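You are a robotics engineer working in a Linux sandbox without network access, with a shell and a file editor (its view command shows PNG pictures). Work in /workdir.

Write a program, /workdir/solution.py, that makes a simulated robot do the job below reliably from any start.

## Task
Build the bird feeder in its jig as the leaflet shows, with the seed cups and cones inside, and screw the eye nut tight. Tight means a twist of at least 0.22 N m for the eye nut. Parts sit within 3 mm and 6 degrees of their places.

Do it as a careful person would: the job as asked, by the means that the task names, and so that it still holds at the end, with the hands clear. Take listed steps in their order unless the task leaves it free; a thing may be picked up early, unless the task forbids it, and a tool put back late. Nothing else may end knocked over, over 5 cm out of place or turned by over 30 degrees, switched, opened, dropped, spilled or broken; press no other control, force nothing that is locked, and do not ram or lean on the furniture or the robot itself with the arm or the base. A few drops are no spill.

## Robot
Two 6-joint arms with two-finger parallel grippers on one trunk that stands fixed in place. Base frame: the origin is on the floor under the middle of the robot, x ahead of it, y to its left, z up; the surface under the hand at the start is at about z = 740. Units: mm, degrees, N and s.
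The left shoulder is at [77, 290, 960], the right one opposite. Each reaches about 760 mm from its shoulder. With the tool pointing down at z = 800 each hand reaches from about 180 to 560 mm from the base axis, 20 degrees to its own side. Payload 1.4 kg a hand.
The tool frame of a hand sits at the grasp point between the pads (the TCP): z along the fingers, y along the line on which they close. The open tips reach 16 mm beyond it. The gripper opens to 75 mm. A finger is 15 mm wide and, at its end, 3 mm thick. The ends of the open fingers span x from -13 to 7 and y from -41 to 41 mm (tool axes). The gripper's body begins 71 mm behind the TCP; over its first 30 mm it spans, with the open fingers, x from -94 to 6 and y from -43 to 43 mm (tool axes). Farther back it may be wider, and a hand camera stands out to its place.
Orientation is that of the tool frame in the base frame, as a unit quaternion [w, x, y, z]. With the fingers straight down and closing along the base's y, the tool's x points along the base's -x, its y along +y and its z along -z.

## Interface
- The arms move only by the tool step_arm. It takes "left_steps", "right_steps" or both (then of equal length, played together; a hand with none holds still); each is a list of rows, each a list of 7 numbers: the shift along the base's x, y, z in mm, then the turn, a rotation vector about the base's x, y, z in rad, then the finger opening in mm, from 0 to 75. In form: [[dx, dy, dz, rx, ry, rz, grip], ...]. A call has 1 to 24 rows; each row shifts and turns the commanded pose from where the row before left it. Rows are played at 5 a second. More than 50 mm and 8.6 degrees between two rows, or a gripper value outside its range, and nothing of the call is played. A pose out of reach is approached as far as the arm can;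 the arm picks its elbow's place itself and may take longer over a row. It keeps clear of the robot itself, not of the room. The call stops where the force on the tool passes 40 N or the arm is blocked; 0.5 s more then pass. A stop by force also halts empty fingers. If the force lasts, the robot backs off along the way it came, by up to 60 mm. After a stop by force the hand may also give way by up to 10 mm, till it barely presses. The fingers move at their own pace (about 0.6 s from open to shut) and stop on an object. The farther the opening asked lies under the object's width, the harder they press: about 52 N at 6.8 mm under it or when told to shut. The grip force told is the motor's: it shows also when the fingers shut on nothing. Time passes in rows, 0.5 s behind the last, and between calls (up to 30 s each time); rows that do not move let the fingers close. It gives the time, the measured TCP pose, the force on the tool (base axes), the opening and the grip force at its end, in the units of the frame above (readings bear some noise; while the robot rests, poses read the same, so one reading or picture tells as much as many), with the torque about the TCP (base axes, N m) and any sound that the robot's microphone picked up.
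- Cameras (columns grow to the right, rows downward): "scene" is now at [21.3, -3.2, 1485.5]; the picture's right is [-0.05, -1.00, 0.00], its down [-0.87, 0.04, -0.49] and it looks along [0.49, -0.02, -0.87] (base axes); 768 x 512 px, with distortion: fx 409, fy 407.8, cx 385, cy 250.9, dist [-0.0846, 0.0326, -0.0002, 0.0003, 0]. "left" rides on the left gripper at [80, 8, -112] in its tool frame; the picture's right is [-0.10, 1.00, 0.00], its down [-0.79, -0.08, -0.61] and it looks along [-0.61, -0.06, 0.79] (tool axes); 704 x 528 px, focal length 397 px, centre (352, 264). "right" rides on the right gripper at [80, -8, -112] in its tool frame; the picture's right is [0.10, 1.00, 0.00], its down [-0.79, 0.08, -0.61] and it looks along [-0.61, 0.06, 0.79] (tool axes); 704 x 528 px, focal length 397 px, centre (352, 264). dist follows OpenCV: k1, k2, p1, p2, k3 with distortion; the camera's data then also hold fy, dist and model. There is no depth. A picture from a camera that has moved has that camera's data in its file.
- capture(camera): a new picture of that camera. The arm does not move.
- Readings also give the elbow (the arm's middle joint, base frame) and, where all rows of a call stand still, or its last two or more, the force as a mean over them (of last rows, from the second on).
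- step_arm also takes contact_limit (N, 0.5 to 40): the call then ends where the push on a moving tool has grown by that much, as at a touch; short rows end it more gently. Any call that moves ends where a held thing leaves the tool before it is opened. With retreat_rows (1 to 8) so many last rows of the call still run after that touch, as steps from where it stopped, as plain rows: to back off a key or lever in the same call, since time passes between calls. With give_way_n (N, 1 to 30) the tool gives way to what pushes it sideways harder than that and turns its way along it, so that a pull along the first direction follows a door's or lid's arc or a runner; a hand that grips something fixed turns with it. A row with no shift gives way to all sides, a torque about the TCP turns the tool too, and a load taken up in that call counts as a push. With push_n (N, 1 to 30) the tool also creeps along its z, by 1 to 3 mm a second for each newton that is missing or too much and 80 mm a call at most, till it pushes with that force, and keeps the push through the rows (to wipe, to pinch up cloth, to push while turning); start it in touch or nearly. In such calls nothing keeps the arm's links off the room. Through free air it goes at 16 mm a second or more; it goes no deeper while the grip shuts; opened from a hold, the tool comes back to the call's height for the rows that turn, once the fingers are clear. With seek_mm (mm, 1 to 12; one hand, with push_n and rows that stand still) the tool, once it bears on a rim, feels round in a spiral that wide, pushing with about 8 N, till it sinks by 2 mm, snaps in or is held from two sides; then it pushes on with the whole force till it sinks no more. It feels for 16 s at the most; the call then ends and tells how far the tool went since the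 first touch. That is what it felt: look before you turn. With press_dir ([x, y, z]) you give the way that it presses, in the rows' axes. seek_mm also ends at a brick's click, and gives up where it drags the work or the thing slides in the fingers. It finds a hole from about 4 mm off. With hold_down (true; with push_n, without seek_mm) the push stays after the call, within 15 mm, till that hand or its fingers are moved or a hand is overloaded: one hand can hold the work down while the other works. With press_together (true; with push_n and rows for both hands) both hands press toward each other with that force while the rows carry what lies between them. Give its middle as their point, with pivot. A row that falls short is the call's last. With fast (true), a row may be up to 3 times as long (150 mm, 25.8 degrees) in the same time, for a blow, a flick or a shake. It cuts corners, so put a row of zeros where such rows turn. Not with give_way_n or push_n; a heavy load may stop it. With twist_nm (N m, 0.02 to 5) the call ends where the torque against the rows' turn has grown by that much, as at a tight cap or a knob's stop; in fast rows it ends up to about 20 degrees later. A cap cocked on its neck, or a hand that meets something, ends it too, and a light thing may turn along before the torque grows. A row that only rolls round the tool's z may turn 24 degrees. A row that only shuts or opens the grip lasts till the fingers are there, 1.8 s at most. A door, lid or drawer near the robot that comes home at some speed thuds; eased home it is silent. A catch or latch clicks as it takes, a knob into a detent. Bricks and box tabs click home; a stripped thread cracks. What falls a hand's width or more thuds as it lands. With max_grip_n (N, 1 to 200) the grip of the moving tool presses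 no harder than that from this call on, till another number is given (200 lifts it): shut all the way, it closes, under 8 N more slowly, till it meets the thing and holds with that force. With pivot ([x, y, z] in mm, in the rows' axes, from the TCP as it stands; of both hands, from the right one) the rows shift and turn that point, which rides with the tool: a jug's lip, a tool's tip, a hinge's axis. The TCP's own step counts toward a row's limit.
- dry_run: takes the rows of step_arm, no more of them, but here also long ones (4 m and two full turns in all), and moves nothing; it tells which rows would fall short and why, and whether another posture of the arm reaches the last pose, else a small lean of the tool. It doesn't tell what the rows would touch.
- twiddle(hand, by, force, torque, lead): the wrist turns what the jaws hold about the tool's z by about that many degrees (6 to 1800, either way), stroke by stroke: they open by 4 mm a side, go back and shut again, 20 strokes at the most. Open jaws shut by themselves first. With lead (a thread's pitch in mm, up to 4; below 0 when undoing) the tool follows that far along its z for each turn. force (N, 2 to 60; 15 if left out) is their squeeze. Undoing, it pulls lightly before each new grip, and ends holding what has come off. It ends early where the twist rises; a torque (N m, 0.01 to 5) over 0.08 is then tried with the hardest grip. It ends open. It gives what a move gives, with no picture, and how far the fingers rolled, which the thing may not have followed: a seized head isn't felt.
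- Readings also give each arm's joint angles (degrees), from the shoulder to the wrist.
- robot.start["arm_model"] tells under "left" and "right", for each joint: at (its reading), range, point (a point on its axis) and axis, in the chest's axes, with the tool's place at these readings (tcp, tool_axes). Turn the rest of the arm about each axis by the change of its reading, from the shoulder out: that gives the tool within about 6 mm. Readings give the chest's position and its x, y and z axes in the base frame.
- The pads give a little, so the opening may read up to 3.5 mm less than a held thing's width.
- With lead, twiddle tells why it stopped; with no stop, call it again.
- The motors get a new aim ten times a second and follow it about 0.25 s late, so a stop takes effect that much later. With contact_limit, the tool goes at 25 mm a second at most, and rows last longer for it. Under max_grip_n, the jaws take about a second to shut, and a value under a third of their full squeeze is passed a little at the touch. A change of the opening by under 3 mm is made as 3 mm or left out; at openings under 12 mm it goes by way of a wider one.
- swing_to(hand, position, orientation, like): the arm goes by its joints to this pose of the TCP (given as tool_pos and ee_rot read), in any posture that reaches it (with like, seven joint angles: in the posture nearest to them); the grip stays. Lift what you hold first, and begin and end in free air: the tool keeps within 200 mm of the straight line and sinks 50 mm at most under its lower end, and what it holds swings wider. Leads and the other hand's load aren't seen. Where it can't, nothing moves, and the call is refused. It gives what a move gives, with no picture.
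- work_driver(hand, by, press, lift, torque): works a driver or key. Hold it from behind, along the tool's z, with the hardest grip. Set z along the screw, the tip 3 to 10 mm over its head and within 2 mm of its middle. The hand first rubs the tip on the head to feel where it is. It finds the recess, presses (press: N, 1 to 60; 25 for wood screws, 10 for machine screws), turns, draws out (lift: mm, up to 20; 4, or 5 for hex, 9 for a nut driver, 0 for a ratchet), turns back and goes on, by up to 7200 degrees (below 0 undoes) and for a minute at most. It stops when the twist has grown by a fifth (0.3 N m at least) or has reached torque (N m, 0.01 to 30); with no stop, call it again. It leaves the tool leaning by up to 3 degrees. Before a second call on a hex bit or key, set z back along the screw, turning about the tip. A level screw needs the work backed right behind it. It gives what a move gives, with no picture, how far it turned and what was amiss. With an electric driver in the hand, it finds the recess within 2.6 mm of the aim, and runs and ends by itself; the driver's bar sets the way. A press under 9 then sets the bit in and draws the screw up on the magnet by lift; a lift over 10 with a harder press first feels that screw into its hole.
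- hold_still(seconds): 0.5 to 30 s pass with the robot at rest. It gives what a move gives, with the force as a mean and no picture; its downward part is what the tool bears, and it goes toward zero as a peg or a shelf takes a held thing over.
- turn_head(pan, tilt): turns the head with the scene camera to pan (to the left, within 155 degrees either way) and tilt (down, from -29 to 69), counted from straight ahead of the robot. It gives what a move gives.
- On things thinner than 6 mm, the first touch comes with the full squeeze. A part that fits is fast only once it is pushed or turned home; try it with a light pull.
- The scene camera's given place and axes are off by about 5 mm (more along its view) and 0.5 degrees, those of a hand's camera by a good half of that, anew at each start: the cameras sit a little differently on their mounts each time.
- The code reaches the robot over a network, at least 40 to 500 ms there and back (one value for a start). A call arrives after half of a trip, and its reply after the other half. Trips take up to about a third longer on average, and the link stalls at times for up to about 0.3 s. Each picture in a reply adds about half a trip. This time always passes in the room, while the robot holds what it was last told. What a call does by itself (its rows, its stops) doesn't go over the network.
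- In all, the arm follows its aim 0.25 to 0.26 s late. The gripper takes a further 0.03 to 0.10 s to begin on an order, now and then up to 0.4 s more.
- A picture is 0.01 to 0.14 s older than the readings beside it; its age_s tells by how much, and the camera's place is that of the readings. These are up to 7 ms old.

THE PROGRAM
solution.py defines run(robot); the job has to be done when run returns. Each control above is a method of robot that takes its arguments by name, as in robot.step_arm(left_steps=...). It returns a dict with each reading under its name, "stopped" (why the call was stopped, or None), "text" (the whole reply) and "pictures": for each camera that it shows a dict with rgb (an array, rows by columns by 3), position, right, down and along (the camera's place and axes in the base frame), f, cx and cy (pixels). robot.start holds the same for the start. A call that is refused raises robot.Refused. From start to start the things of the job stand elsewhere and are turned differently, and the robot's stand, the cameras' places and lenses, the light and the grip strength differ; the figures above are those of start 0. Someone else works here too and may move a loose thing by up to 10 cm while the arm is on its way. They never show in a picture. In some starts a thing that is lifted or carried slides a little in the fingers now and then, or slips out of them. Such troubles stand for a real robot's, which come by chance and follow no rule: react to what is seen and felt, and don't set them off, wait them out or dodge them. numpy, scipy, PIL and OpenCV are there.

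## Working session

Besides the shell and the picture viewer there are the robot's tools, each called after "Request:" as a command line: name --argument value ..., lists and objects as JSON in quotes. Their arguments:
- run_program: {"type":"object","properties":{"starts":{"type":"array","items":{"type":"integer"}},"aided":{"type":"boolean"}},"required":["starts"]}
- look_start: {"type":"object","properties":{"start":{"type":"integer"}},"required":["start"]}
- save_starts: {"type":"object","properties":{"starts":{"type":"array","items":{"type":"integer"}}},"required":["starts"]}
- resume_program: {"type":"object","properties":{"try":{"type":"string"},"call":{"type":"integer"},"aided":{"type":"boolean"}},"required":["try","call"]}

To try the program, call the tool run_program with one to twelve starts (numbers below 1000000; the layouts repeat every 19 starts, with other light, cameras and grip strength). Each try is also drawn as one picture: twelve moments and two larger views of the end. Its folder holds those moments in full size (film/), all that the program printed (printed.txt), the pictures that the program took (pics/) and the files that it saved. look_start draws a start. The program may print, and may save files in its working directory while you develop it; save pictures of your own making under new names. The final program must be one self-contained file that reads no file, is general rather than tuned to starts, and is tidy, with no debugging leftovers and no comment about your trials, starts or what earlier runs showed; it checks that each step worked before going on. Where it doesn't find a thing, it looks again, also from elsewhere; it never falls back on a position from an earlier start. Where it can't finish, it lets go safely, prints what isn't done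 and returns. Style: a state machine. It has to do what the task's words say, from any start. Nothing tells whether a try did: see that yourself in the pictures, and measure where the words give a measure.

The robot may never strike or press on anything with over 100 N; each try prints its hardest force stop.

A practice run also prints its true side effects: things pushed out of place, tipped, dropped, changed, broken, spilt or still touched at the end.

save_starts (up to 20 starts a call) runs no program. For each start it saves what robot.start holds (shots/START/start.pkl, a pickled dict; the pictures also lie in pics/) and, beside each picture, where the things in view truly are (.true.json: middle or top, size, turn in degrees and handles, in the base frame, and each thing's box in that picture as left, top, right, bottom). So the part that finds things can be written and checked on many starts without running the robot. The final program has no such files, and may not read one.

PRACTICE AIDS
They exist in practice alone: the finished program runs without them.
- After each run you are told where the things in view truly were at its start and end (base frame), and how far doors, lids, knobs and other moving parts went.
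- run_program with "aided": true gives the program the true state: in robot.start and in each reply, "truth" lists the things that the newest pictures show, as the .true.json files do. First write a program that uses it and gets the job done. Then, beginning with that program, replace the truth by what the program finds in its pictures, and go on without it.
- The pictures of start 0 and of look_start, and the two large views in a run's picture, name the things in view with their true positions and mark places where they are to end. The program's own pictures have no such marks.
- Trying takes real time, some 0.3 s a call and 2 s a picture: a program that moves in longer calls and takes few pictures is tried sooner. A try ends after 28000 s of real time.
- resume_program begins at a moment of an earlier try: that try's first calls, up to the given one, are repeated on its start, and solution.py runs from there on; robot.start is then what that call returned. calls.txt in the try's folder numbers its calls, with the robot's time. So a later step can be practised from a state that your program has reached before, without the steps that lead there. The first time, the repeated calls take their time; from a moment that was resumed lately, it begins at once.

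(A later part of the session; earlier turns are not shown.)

Request:
run_program --starts '[19]'

```text
start 19: the program ran to its end; ended at 34 s after 27 calls; force stops 0; side effects: none; picture: runs/011_start19/film.png
truly, at the start (base frame, mm): feeder gable middle [485.0, -225.0, 811.0], turned 0.0 degrees; feeder gable middle [485.0, -275.0, 811.0], turned 0.0 degrees; side rail middle [485.0, -330.0, 771.0], turned 0.0 degrees; side rail middle [485.0, -380.0, 771.0], turned 0.0 degrees; ridge beam middle [485.0, -433.0, 770.0], turned 0.0 degrees; roof slat middle [485.0, 67.0, 759.0], turned 0.0 degrees; roof slat middle [485.0, 127.0, 759.0], turned 0.0 degrees; roof slat middle [485.0, 187.0, 759.0], turned 0.0 degrees; roof slat middle [485.0, 247.0, 759.0], turned 0.0 degrees; ridge board middle [436.0, 391.0, 756.0], turned 74.0 degrees; perch middle [317.0, 67.0, 761.0], turned -90.0 degrees; perch middle [317.0, 109.0, 761.0], turned -90.0 degrees; perch middle [317.0, 151.0, 761.0], turned -90.0 degrees; perch middle [317.0, 193.0, 761.0], turned -90.0 degrees; seed cup middle [285.0, 396.0, 760.0], turned -136.0 degrees; seeded cone middle [278.0, -449.0, 775.0], turned -178.0 degrees
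truly, at the end (base frame, mm): feeder gable middle [485.0, -225.0, 811.0], turned 0.0 degrees; feeder gable middle [485.0, -275.0, 811.0], turned 0.0 degrees; side rail middle [485.0, -330.0, 771.0], turned 0.0 degrees; side rail middle [485.0, -380.0, 771.0], turned 0.0 degrees; ridge beam middle [485.0, -433.0, 770.0], turned 0.0 degrees; roof slat middle [485.0, 67.0, 759.0], turned 0.0 degrees; roof slat middle [485.0, 127.0, 759.0], turned 0.0 degrees; roof slat middle [485.0, 187.0, 759.0], turned 0.0 degrees; roof slat middle [485.0, 247.0, 759.0], turned 0.0 degrees; ridge board middle [436.0, 391.0, 756.0], turned 74.0 degrees; perch middle [317.0, 67.0, 761.0], turned -90.0 degrees; perch middle [317.0, 109.0, 761.0], turned -90.0 degrees; perch middle [317.0, 151.0, 761.0], turned -90.0 degrees; perch middle [317.0, 193.0, 761.0], turned -90.0 degrees; seed cup middle [285.0, 396.0, 760.0], turned -136.0 degrees; seeded cone middle [278.0, -449.0, 775.0], turned -178.0 degrees
True [445.76 -77.61 778.  ]
left mount [ 0.62  2.11 -1.03  0.5  -0.25 -0.31]
right mount [ 0.02 -0.08  0.2  -0.15  0.    0.37]
   look l#19 d1.3/6.15 s0.77(1504) 0.3s
   look l#21 d1.8/0.50 s0.82(1143) 0.2s
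   look r#24 d7.3/1.89 s0.77(1409) 0.2s
   look r#26 d2.0/0.13 s0.77(1340) 0.1s
```

Request:
run_program --starts '[20,21,22,23,24,25,26,27,28]'

```text
start 20: the program ran to its end; ended at 30 s after 25 calls; force stops 0; side effects: none; picture: runs/012_start20/film.png
truly, at the start (base frame, mm): feeder gable middle [535.0, -175.0, 811.0], turned 0.0 degrees; feeder gable middle [535.0, -225.0, 811.0], turned 0.0 degrees; side rail middle [535.0, -280.0, 771.0], turned 0.0 degrees; side rail middle [535.0, -330.0, 771.0], turned 0.0 degrees; ridge beam middle [535.0, -383.0, 770.0], turned 0.0 degrees; roof slat middle [535.0, 117.0, 759.0], turned 0.0 degrees; roof slat middle [535.0, 177.0, 759.0], turned 0.0 degrees; roof slat middle [535.0, 237.0, 759.0], turned 0.0 degrees; roof slat middle [535.0, 297.0, 759.0], turned 0.0 degrees; ridge board middle [476.0, 427.0, 752.0], turned -146.0 degrees; perch middle [367.0, 117.0, 761.0], turned -90.0 degrees; perch middle [367.0, 159.0, 761.0], turned -90.0 degrees; perch middle [367.0, 201.0, 761.0], turned -90.0 degrees; perch middle [367.0, 243.0, 761.0], turned -90.0 degrees; seed cup middle [372.0, -22.0, 768.0], turned -47.0 degrees; seeded cone middle [341.0, 52.0, 775.0], turned 55.0 degrees
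truly, at the end (base frame, mm): feeder gable middle [535.0, -175.0, 811.0], turned 0.0 degrees; feeder gable middle [535.0, -225.0, 811.0], turned 0.0 degrees; side rail middle [535.0, -280.0, 771.0], turned 0.0 degrees; side rail middle [535.0, -330.0, 771.0], turned 0.0 degrees; ridge beam middle [535.0, -383.0, 770.0], turned 0.0 degrees; roof slat middle [535.0, 117.0, 759.0], turned 0.0 degrees; roof slat middle [535.0, 177.0, 759.0], turned 0.0 degrees; roof slat middle [535.0, 237.0, 759.0], turned 0.0 degrees; roof slat middle [535.0, 297.0, 759.0], turned 0.0 degrees; ridge board middle [476.0, 427.0, 752.0], turned -146.0 degrees; perch middle [367.0, 117.0, 761.0], turned -90.0 degrees; perch middle [367.0, 159.0, 761.0], turned -90.0 degrees; perch middle [367.0, 201.0, 761.0], turned -90.0 degrees; perch middle [367.0, 243.0, 761.0], turned -90.0 degrees; seed cup middle [372.0, -22.0, 768.0], turned -47.0 degrees; seeded cone middle [341.0, 52.0, 775.0], turned 55.0 degrees
True [490.49 -15.57 778.  ]
left mount [-2.61 -0.57 -1.42 -0.05 -0.01  0.07]
right mount [ 1.44  4.62 -1.92 -0.16  0.04  0.14]
   look l#19 d13.6/3.55 s0.80(1561) 0.2s
   look l#21 d0.9/0.06 s0.87(1140) 0.2s
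   look r#23 d14.4/2.52 s0.74(1423) 0.2s
   look r#25 d1.6/0.44 s0.75(1326) 0.1s

start 21: the program ran to its end; ended at 30 s after 26 calls; force stops 0; side effects: none; picture: runs/012_start21/film.png
truly, at the start (base frame, mm): feeder gable middle [485.0, -225.0, 811.0], turned 0.0 degrees; feeder gable middle [485.0, -275.0, 811.0], turned 0.0 degrees; side rail middle [485.0, -330.0, 771.0], turned 0.0 degrees; side rail middle [485.0, -380.0, 771.0], turned 0.0 degrees; ridge beam middle [485.0, -433.0, 770.0], turned 0.0 degrees; roof slat middle [485.0, 67.0, 759.0], turned 0.0 degrees; roof slat middle [485.0, 127.0, 759.0], turned 0.0 degrees; roof slat middle [485.0, 187.0, 759.0], turned 0.0 degrees; roof slat middle [485.0, 247.0, 759.0], turned 0.0 degrees; ridge board middle [484.0, 363.0, 757.0], turned 133.0 degrees; perch middle [318.0, 67.0, 761.0], turned -90.0 degrees; perch middle [318.0, 109.0, 761.0], turned -90.0 degrees; perch middle [318.0, 151.0, 761.0], turned -90.0 degrees; perch middle [318.0, 193.0, 761.0], turned -90.0 degrees; seed cup middle [356.0, 376.0, 755.0], turned 179.0 degrees; seeded cone middle [263.0, 8.0, 775.0], turned -99.0 degrees
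truly, at the end (base frame, mm): feeder gable middle [485.0, -225.0, 811.0], turned 0.0 degrees; feeder gable middle [485.0, -275.0, 811.0], turned 0.0 degrees; side rail middle [485.0, -330.0, 771.0], turned 0.0 degrees; side rail middle [485.0, -380.0, 771.0], turned 0.0 degrees; ridge beam middle [485.0, -433.0, 770.0], turned 0.0 degrees; roof slat middle [485.0, 67.0, 759.0], turned 0.0 degrees; roof slat middle [485.0, 127.0, 759.0], turned 0.0 degrees; roof slat middle [485.0, 187.0, 759.0], turned 0.0 degrees; roof slat middle [485.0, 247.0, 759.0], turned 0.0 degrees; ridge board middle [484.0, 363.0, 757.0], turned 133.0 degrees; perch middle [318.0, 67.0, 761.0], turned -90.0 degrees; perch middle [318.0, 109.0, 761.0], turned -90.0 degrees; perch middle [318.0, 151.0, 761.0], turned -90.0 degrees; perch middle [318.0, 193.0, 761.0], turned -90.0 degrees; seed cup middle [356.0, 376.0, 755.0], turned 179.0 degrees; seeded cone middle [263.0, 8.0, 775.0], turned -99.0 degrees
True [448.95 -72.14 778.  ]
left mount [ 0.93  2.29 -1.19  0.01  0.17 -0.33]
right mount [ 1.95  0.29  1.39  0.07 -0.02 -0.09]
   look l#19 d2.9/1.74 s0.79(1541) 0.3s
   look l#21 d1.7/0.31 s0.84(1160) 0.2s
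   look r#24 d10.1/4.16 s0.72(1362) 0.2s
   look r#26 d1.0/0.09 s0.72(1324) 0.1s

start 22: the program ran to its end; ended at 34 s after 27 calls; force stops 0; side effects: none; picture: runs/012_start22/film.png
truly, at the start (base frame, mm): feeder gable middle [485.0, -175.0, 811.0], turned 0.0 degrees; feeder gable middle [485.0, -225.0, 811.0], turned 0.0 degrees; side rail middle [485.0, -280.0, 771.0], turned 0.0 degrees; side rail middle [485.0, -330.0, 771.0], turned 0.0 degrees; ridge beam middle [465.0, -425.0, 760.0], turned 162.0 degrees; roof slat middle [485.0, 117.0, 759.0], turned 0.0 degrees; roof slat middle [485.0, 177.0, 759.0], turned 0.0 degrees; roof slat middle [485.0, 237.0, 759.0], turned 0.0 degrees; roof slat middle [485.0, 297.0, 759.0], turned 0.0 degrees; ridge board middle [518.0, 428.0, 753.0], turned 89.0 degrees; perch middle [317.0, 117.0, 761.0], turned -90.0 degrees; perch middle [317.0, 159.0, 761.0], turned -90.0 degrees; perch middle [317.0, 201.0, 761.0], turned -90.0 degrees; perch middle [317.0, 243.0, 761.0], turned -90.0 degrees; seed cup middle [444.0, 458.0, 760.0], turned 61.0 degrees; seeded cone middle [354.0, -159.0, 775.0], turned 61.0 degrees
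truly, at the end (base frame, mm): feeder gable middle [485.0, -175.0, 811.0], turned 0.0 degrees; feeder gable middle [485.0, -225.0, 811.0], turned 0.0 degrees; side rail middle [485.0, -280.0, 771.0], turned 0.0 degrees; side rail middle [485.0, -330.0, 771.0], turned 0.0 degrees; ridge beam middle [465.0, -425.0, 760.0], turned 162.0 degrees; roof slat middle [485.0, 117.0, 759.0], turned 0.0 degrees; roof slat middle [485.0, 177.0, 759.0], turned 0.0 degrees; roof slat middle [485.0, 237.0, 759.0], turned 0.0 degrees; roof slat middle [485.0, 297.0, 759.0], turned 0.0 degrees; ridge board middle [518.0, 428.0, 753.0], turned 89.0 degrees; perch middle [317.0, 117.0, 761.0], turned -90.0 degrees; perch middle [317.0, 159.0, 761.0], turned -90.0 degrees; perch middle [317.0, 201.0, 761.0], turned -90.0 degrees; perch middle [317.0, 243.0, 761.0], turned -90.0 degrees; seed cup middle [444.0, 458.0, 760.0], turned 61.0 degrees; seeded cone middle [354.0, -159.0, 775.0], turned 61.0 degrees
True [452.44 -21.56 778.  ]
left mount [-4.39 -2.44  7.13  0.03 -0.13 -0.18]
right mount [ 3.36  0.11  0.2  -0.33 -0.68 -0.04]
   look l#19 d11.4/3.10 s0.77(1468) 0.2s
   look l#21 d1.3/0.34 s0.86(1129) 0.1s
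   look r#24 d8.1/1.94 s0.79(1386) 0.2s
   look r#26 d0.9/0.32 s0.78(1336) 0.1s

start 23: the program ran to its end; ended at 40 s after 27 calls; force stops 0; side effects: none; picture: runs/012_start23/film.png
truly, at the start (base frame, mm): feeder gable middle [535.0, -275.0, 811.0], turned 0.0 degrees; feeder gable middle [535.0, -325.0, 811.0], turned 0.0 degrees; side rail middle [535.0, -380.0, 771.0], turned 0.0 degrees; side rail middle [535.0, -430.0, 771.0], turned 0.0 degrees; ridge beam middle [535.0, -483.0, 770.0], turned 0.0 degrees; roof slat middle [535.0, 17.0, 759.0], turned 0.0 degrees; roof slat middle [535.0, 77.0, 759.0], turned 0.0 degrees; roof slat middle [535.0, 137.0, 759.0], turned 0.0 degrees; roof slat middle [535.0, 197.0, 759.0], turned 0.0 degrees; ridge board middle [595.0, 278.0, 758.0], turned 12.0 degrees; perch middle [367.0, 17.0, 761.0], turned -90.0 degrees; perch middle [367.0, 59.0, 761.0], turned -90.0 degrees; perch middle [367.0, 101.0, 761.0], turned -90.0 degrees; perch middle [367.0, 143.0, 761.0], turned -90.0 degrees; seed cup middle [321.0, 359.0, 760.0], turned -157.0 degrees; seeded cone middle [320.0, -228.0, 775.0], turned -35.0 degrees
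truly, at the end (base frame, mm): feeder gable middle [535.0, -275.0, 811.0], turned 0.0 degrees; feeder gable middle [535.0, -325.0, 811.0], turned 0.0 degrees; side rail middle [535.0, -380.0, 771.0], turned 0.0 degrees; side rail middle [535.0, -430.0, 771.0], turned 0.0 degrees; ridge beam middle [535.0, -483.0, 770.0], turned 0.0 degrees; roof slat middle [535.0, 17.0, 759.0], turned 0.0 degrees; roof slat middle [535.0, 77.0, 759.0], turned 0.0 degrees; roof slat middle [535.0, 137.0, 759.0], turned 0.0 degrees; roof slat middle [535.0, 197.0, 759.0], turned 0.0 degrees; ridge board middle [595.0, 278.0, 758.0], turned 12.0 degrees; perch middle [367.0, 17.0, 761.0], turned -90.0 degrees; perch middle [367.0, 59.0, 761.0], turned -90.0 degrees; perch middle [367.0, 101.0, 761.0], turned -90.0 degrees; perch middle [367.0, 143.0, 761.0], turned -90.0 degrees; seed cup middle [321.0, 359.0, 760.0], turned -157.0 degrees; seeded cone middle [320.0, -228.0, 775.0], turned -35.0 degrees
True [ 494.08 -120.22  778.  ]
left mount [ 0.08 -0.85  2.31 -0.17 -0.02 -0.14]
right mount [ 0.26  0.91 -4.34 -0.12  0.29  0.06]
   look l#19 d5.9/2.60 s0.80(1514) 0.2s
   look l#21 d0.4/0.15 s0.83(1139) 0.2s
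   look r#24 d8.8/3.75 s0.80(1373) 0.2s
   look r#26 d0.2/0.18 s0.79(1315) 0.1s

start 24: the program ran to its end; ended at 36 s after 27 calls; force stops 0; side effects: none; picture: runs/012_start24/film.png
truly, at the start (base frame, mm): feeder gable middle [435.0, -75.0, 811.0], turned 0.0 degrees; feeder gable middle [435.0, -125.0, 811.0], turned 0.0 degrees; side rail middle [435.0, -180.0, 771.0], turned 0.0 degrees; side rail middle [435.0, -230.0, 771.0], turned 0.0 degrees; ridge beam middle [435.0, -283.0, 770.0], turned 0.0 degrees; roof slat middle [435.0, 217.0, 759.0], turned 0.0 degrees; roof slat middle [435.0, 277.0, 759.0], turned 0.0 degrees; roof slat middle [435.0, 337.0, 759.0], turned 0.0 degrees; roof slat middle [435.0, 397.0, 759.0], turned 0.0 degrees; ridge board middle [515.0, 514.0, 748.0], turned 177.0 degrees; perch middle [267.0, 217.0, 761.0], turned -90.0 degrees; perch middle [267.0, 259.0, 761.0], turned -90.0 degrees; perch middle [267.0, 301.0, 761.0], turned -90.0 degrees; perch middle [267.0, 343.0, 761.0], turned -90.0 degrees; seed cup middle [321.0, 560.0, 760.0], turned -58.0 degrees; seeded cone middle [238.0, 126.0, 775.0], turned 168.0 degrees
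truly, at the end (base frame, mm): feeder gable middle [435.0, -75.0, 811.0], turned 0.0 degrees; feeder gable middle [435.0, -125.0, 811.0], turned 0.0 degrees; side rail middle [435.0, -180.0, 771.0], turned 0.0 degrees; side rail middle [435.0, -230.0, 771.0], turned 0.0 degrees; ridge beam middle [435.0, -283.0, 770.0], turned 0.0 degrees; roof slat middle [435.0, 217.0, 759.0], turned 0.0 degrees; roof slat middle [435.0, 277.0, 759.0], turned 0.0 degrees; roof slat middle [435.0, 337.0, 759.0], turned 0.0 degrees; roof slat middle [435.0, 397.0, 759.0], turned 0.0 degrees; ridge board middle [515.0, 514.0, 748.0], turned 177.0 degrees; perch middle [267.0, 217.0, 761.0], turned -90.0 degrees; perch middle [267.0, 259.0, 761.0], turned -90.0 degrees; perch middle [267.0, 301.0, 761.0], turned -90.0 degrees; perch middle [267.0, 343.0, 761.0], turned -90.0 degrees; seed cup middle [321.0, 560.0, 760.0], turned -58.0 degrees; seeded cone middle [238.0, 126.0, 775.0], turned 168.0 degrees
True [400.24  66.24 778.  ]
left mount [ 0.99  3.24 -1.07 -0.02 -0.4  -0.01]
right mount [-1.19 -0.64 -1.99 -0.38 -0.06 -0.24]
   look l#19 d13.1/2.04 s0.80(1560) 0.2s
   look l#21 d1.5/0.23 s0.85(1052) 0.2s
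   look r#24 d9.7/2.32 s0.79(1171) 0.2s
   look r#26 d1.6/0.42 s0.77(1333) 0.1s

start 25: the program ran to its end; ended at 33 s after 27 calls; force stops 0; side effects: none; picture: runs/012_start25/film.png
truly, at the start (base frame, mm): feeder gable middle [485.0, -75.0, 811.0], turned 0.0 degrees; feeder gable middle [485.0, -125.0, 811.0], turned 0.0 degrees; side rail middle [485.0, -180.0, 771.0], turned 0.0 degrees; side rail middle [485.0, -230.0, 771.0], turned 0.0 degrees; ridge beam middle [485.0, -283.0, 770.0], turned 0.0 degrees; roof slat middle [485.0, 217.0, 759.0], turned 0.0 degrees; roof slat middle [485.0, 277.0, 759.0], turned 0.0 degrees; roof slat middle [485.0, 337.0, 759.0], turned 0.0 degrees; roof slat middle [485.0, 397.0, 759.0], turned 0.0 degrees; ridge board middle [455.0, 530.0, 756.0], turned 62.0 degrees; perch middle [318.0, 217.0, 761.0], turned -90.0 degrees; perch middle [318.0, 259.0, 761.0], turned -90.0 degrees; perch middle [317.0, 301.0, 761.0], turned -90.0 degrees; perch middle [317.0, 343.0, 761.0], turned -90.0 degrees; seeded cone middle [339.0, -115.0, 775.0], turned -117.0 degrees; seed cup middle [239.0, 428.0, 760.0], turned -124.0 degrees
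truly, at the end (base frame, mm): feeder gable middle [485.0, -75.0, 811.0], turned 0.0 degrees; feeder gable middle [485.0, -125.0, 811.0], turned 0.0 degrees; side rail middle [485.0, -180.0, 771.0], turned 0.0 degrees; side rail middle [485.0, -230.0, 771.0], turned 0.0 degrees; ridge beam middle [485.0, -283.0, 770.0], turned 0.0 degrees; roof slat middle [485.0, 217.0, 759.0], turned 0.0 degrees; roof slat middle [485.0, 277.0, 759.0], turned 0.0 degrees; roof slat middle [485.0, 337.0, 759.0], turned 0.0 degrees; roof slat middle [485.0, 397.0, 759.0], turned 0.0 degrees; ridge board middle [455.0, 530.0, 756.0], turned 62.0 degrees; perch middle [318.0, 217.0, 761.0], turned -90.0 degrees; perch middle [318.0, 259.0, 761.0], turned -90.0 degrees; perch middle [317.0, 301.0, 761.0], turned -90.0 degrees; perch middle [317.0, 343.0, 761.0], turned -90.0 degrees; seed cup middle [589.0, 531.0, 760.0], turned 165.0 degrees; seeded cone middle [339.0, -115.0, 775.0], turned -117.0 degrees
True [452.75  78.34 778.  ]
left mount [ 0.99  0.25  0.65  0.19 -0.09 -0.22]
right mount [ 3.   -0.74 -1.47 -0.2  -0.09  0.37]
   look l#19 d7.4/2.34 s0.77(1526) 0.2s
   look l#21 d1.2/0.21 s0.81(1146) 0.2s
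   look r#24 d19.7/5.18 s0.75(974) 0.2s
   look r#26 d2.4/0.41 s0.74(1341) 0.1s

start 26: the program ran to its end; ended at 32 s after 27 calls; force stops 0; side effects: none; picture: runs/012_start26/film.png
truly, at the start (base frame, mm): feeder gable middle [435.0, -175.0, 811.0], turned 0.0 degrees; feeder gable middle [435.0, -225.0, 811.0], turned 0.0 degrees; side rail middle [435.0, -280.0, 771.0], turned 0.0 degrees; side rail middle [435.0, -330.0, 771.0], turned 0.0 degrees; ridge beam middle [415.0, -430.0, 760.0], turned -28.0 degrees; roof slat middle [435.0, 117.0, 759.0], turned 0.0 degrees; roof slat middle [435.0, 177.0, 759.0], turned 0.0 degrees; roof slat middle [435.0, 237.0, 759.0], turned 0.0 degrees; roof slat middle [435.0, 297.0, 759.0], turned 0.0 degrees; ridge board middle [332.0, 449.0, 748.0], turned -178.0 degrees; perch middle [267.0, 117.0, 761.0], turned -90.0 degrees; perch middle [267.0, 159.0, 761.0], turned -90.0 degrees; perch middle [267.0, 201.0, 761.0], turned -90.0 degrees; perch middle [267.0, 243.0, 761.0], turned -90.0 degrees; seed cup middle [189.0, 348.0, 760.0], turned 17.0 degrees; seeded cone middle [207.0, -416.0, 775.0], turned 2.0 degrees
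truly, at the end (base frame, mm): feeder gable middle [435.0, -175.0, 811.0], turned 0.0 degrees; feeder gable middle [435.0, -225.0, 811.0], turned 0.0 degrees; side rail middle [435.0, -280.0, 771.0], turned 0.0 degrees; side rail middle [435.0, -330.0, 771.0], turned 0.0 degrees; ridge beam middle [415.0, -430.0, 760.0], turned -28.0 degrees; roof slat middle [435.0, 117.0, 759.0], turned 0.0 degrees; roof slat middle [435.0, 177.0, 759.0], turned 0.0 degrees; roof slat middle [435.0, 237.0, 759.0], turned 0.0 degrees; roof slat middle [435.0, 297.0, 759.0], turned 0.0 degrees; ridge board middle [332.0, 449.0, 748.0], turned -178.0 degrees; perch middle [267.0, 117.0, 761.0], turned -90.0 degrees; perch middle [267.0, 159.0, 761.0], turned -90.0 degrees; perch middle [267.0, 201.0, 761.0], turned -90.0 degrees; perch middle [267.0, 243.0, 761.0], turned -90.0 degrees; seed cup middle [189.0, 348.0, 760.0], turned 17.0 degrees; seeded cone middle [207.0, -416.0, 775.0], turned 2.0 degrees
True [394.13 -22.47 778.  ]
left mount [-2.09  0.22  1.78  0.03 -0.51 -0.2 ]
right mount [-1.13  0.05  0.06 -0.03  0.15  0.25]
   look l#19 d3.8/4.07 s0.80(1443) 0.2s
   look l#21 d1.6/0.33 s0.88(1035) 0.2s
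   look r#24 d7.6/2.59 s0.78(1294) 0.2s
   look r#26 d0.7/0.13 s0.78(1334) 0.1s

start 27: the program ran to its end; ended at 34 s after 27 calls; force stops 0; side effects: none; picture: runs/012_start27/film.png
truly, at the start (base frame, mm): feeder gable middle [535.0, -275.0, 811.0], turned 0.0 degrees; feeder gable middle [535.0, -325.0, 811.0], turned 0.0 degrees; side rail middle [535.0, -380.0, 771.0], turned 0.0 degrees; side rail middle [535.0, -430.0, 771.0], turned 0.0 degrees; ridge beam middle [575.0, -511.0, 760.0], turned -162.0 degrees; roof slat middle [535.0, 17.0, 759.0], turned 0.0 degrees; roof slat middle [535.0, 77.0, 759.0], turned 0.0 degrees; roof slat middle [535.0, 137.0, 759.0], turned 0.0 degrees; roof slat middle [535.0, 197.0, 759.0], turned 0.0 degrees; ridge board middle [438.0, 269.0, 761.0], turned 169.0 degrees; perch middle [367.0, 17.0, 761.0], turned -90.0 degrees; perch middle [367.0, 59.0, 761.0], turned -90.0 degrees; perch middle [367.0, 101.0, 761.0], turned -90.0 degrees; perch middle [367.0, 143.0, 761.0], turned -90.0 degrees; seed cup middle [483.0, 370.0, 760.0], turned 28.0 degrees; seeded cone middle [378.0, -47.0, 775.0], turned 173.0 degrees
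truly, at the end (base frame, mm): feeder gable middle [535.0, -275.0, 811.0], turned 0.0 degrees; feeder gable middle [535.0, -325.0, 811.0], turned 0.0 degrees; side rail middle [535.0, -380.0, 771.0], turned 0.0 degrees; side rail middle [535.0, -430.0, 771.0], turned 0.0 degrees; ridge beam middle [575.0, -511.0, 760.0], turned -162.0 degrees; roof slat middle [535.0, 17.0, 759.0], turned 0.0 degrees; roof slat middle [535.0, 77.0, 759.0], turned 0.0 degrees; roof slat middle [535.0, 137.0, 759.0], turned 0.0 degrees; roof slat middle [535.0, 197.0, 759.0], turned 0.0 degrees; ridge board middle [438.0, 269.0, 761.0], turned 169.0 degrees; perch middle [367.0, 17.0, 761.0], turned -90.0 degrees; perch middle [367.0, 59.0, 761.0], turned -90.0 degrees; perch middle [367.0, 101.0, 761.0], turned -90.0 degrees; perch middle [367.0, 143.0, 761.0], turned -90.0 degrees; seed cup middle [483.0, 370.0, 760.0], turned 28.0 degrees; seeded cone middle [378.0, -47.0, 775.0], turned 173.0 degrees
True [ 501.42 -122.63  778.  ]
left mount [-2.01 -4.17  4.19 -0.36 -0.44 -0.42]
right mount [-5.13 -3.17  6.86 -0.25  0.14  0.03]
   look l#19 d4.3/1.95 s0.79(1547) 0.2s
   look l#21 d2.1/0.44 s0.82(1151) 0.2s
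   look r#24 d4.3/2.01 s0.79(1323) 0.2s
   look r#26 d0.5/0.22 s0.76(1293) 0.1s

start 28: the program ran to its end; ended at 31 s after 27 calls; force stops 0; side effects: none; picture: runs/012_start28/film.png
truly, at the start (base frame, mm): feeder gable middle [485.0, -175.0, 811.0], turned 0.0 degrees; feeder gable middle [485.0, -225.0, 811.0], turned 0.0 degrees; side rail middle [485.0, -280.0, 771.0], turned 0.0 degrees; side rail middle [485.0, -330.0, 771.0], turned 0.0 degrees; ridge beam middle [457.0, -431.0, 755.0], turned -114.0 degrees; roof slat middle [485.0, 117.0, 759.0], turned 0.0 degrees; roof slat middle [485.0, 177.0, 759.0], turned 0.0 degrees; roof slat middle [485.0, 237.0, 759.0], turned 0.0 degrees; roof slat middle [485.0, 297.0, 759.0], turned 0.0 degrees; ridge board middle [469.0, 421.0, 756.0], turned -144.0 degrees; perch middle [317.0, 117.0, 761.0], turned -90.0 degrees; perch middle [317.0, 159.0, 761.0], turned -90.0 degrees; perch middle [317.0, 201.0, 761.0], turned -90.0 degrees; perch middle [317.0, 243.0, 761.0], turned -90.0 degrees; seed cup middle [313.0, 76.0, 768.0], turned -147.0 degrees; seeded cone middle [343.0, -492.0, 767.0], turned -10.0 degrees
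truly, at the end (base frame, mm): feeder gable middle [485.0, -175.0, 811.0], turned 0.0 degrees; feeder gable middle [485.0, -225.0, 811.0], turned 0.0 degrees; side rail middle [485.0, -280.0, 771.0], turned 0.0 degrees; side rail middle [485.0, -330.0, 771.0], turned 0.0 degrees; ridge beam middle [457.0, -431.0, 755.0], turned -114.0 degrees; roof slat middle [485.0, 117.0, 759.0], turned 0.0 degrees; roof slat middle [485.0, 177.0, 759.0], turned 0.0 degrees; roof slat middle [485.0, 237.0, 759.0], turned 0.0 degrees; roof slat middle [485.0, 297.0, 759.0], turned 0.0 degrees; ridge board middle [469.0, 421.0, 756.0], turned -144.0 degrees; perch middle [317.0, 117.0, 761.0], turned -90.0 degrees; perch middle [317.0, 159.0, 761.0], turned -90.0 degrees; perch middle [317.0, 201.0, 761.0], turned -90.0 degrees; perch middle [317.0, 243.0, 761.0], turned -90.0 degrees; seed cup middle [313.0, 76.0, 768.0], turned -147.0 degrees; seeded cone middle [343.0, -492.0, 767.0], turned -10.0 degrees
True [446.93 -30.86 778.  ]
left mount [-2.2   2.09  3.23 -0.06 -0.41 -0.33]
right mount [-1.45  3.   -0.2  -0.02  0.13  0.25]
   look l#19 d4.1/1.90 s0.80(1572) 0.2s
   look l#21 d0.9/0.40 s0.85(1092) 0.2s
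   look r#24 d7.1/2.38 s0.76(1284) 0.2s
   look r#26 d1.3/0.20 s0.79(1344) 0.1s
```

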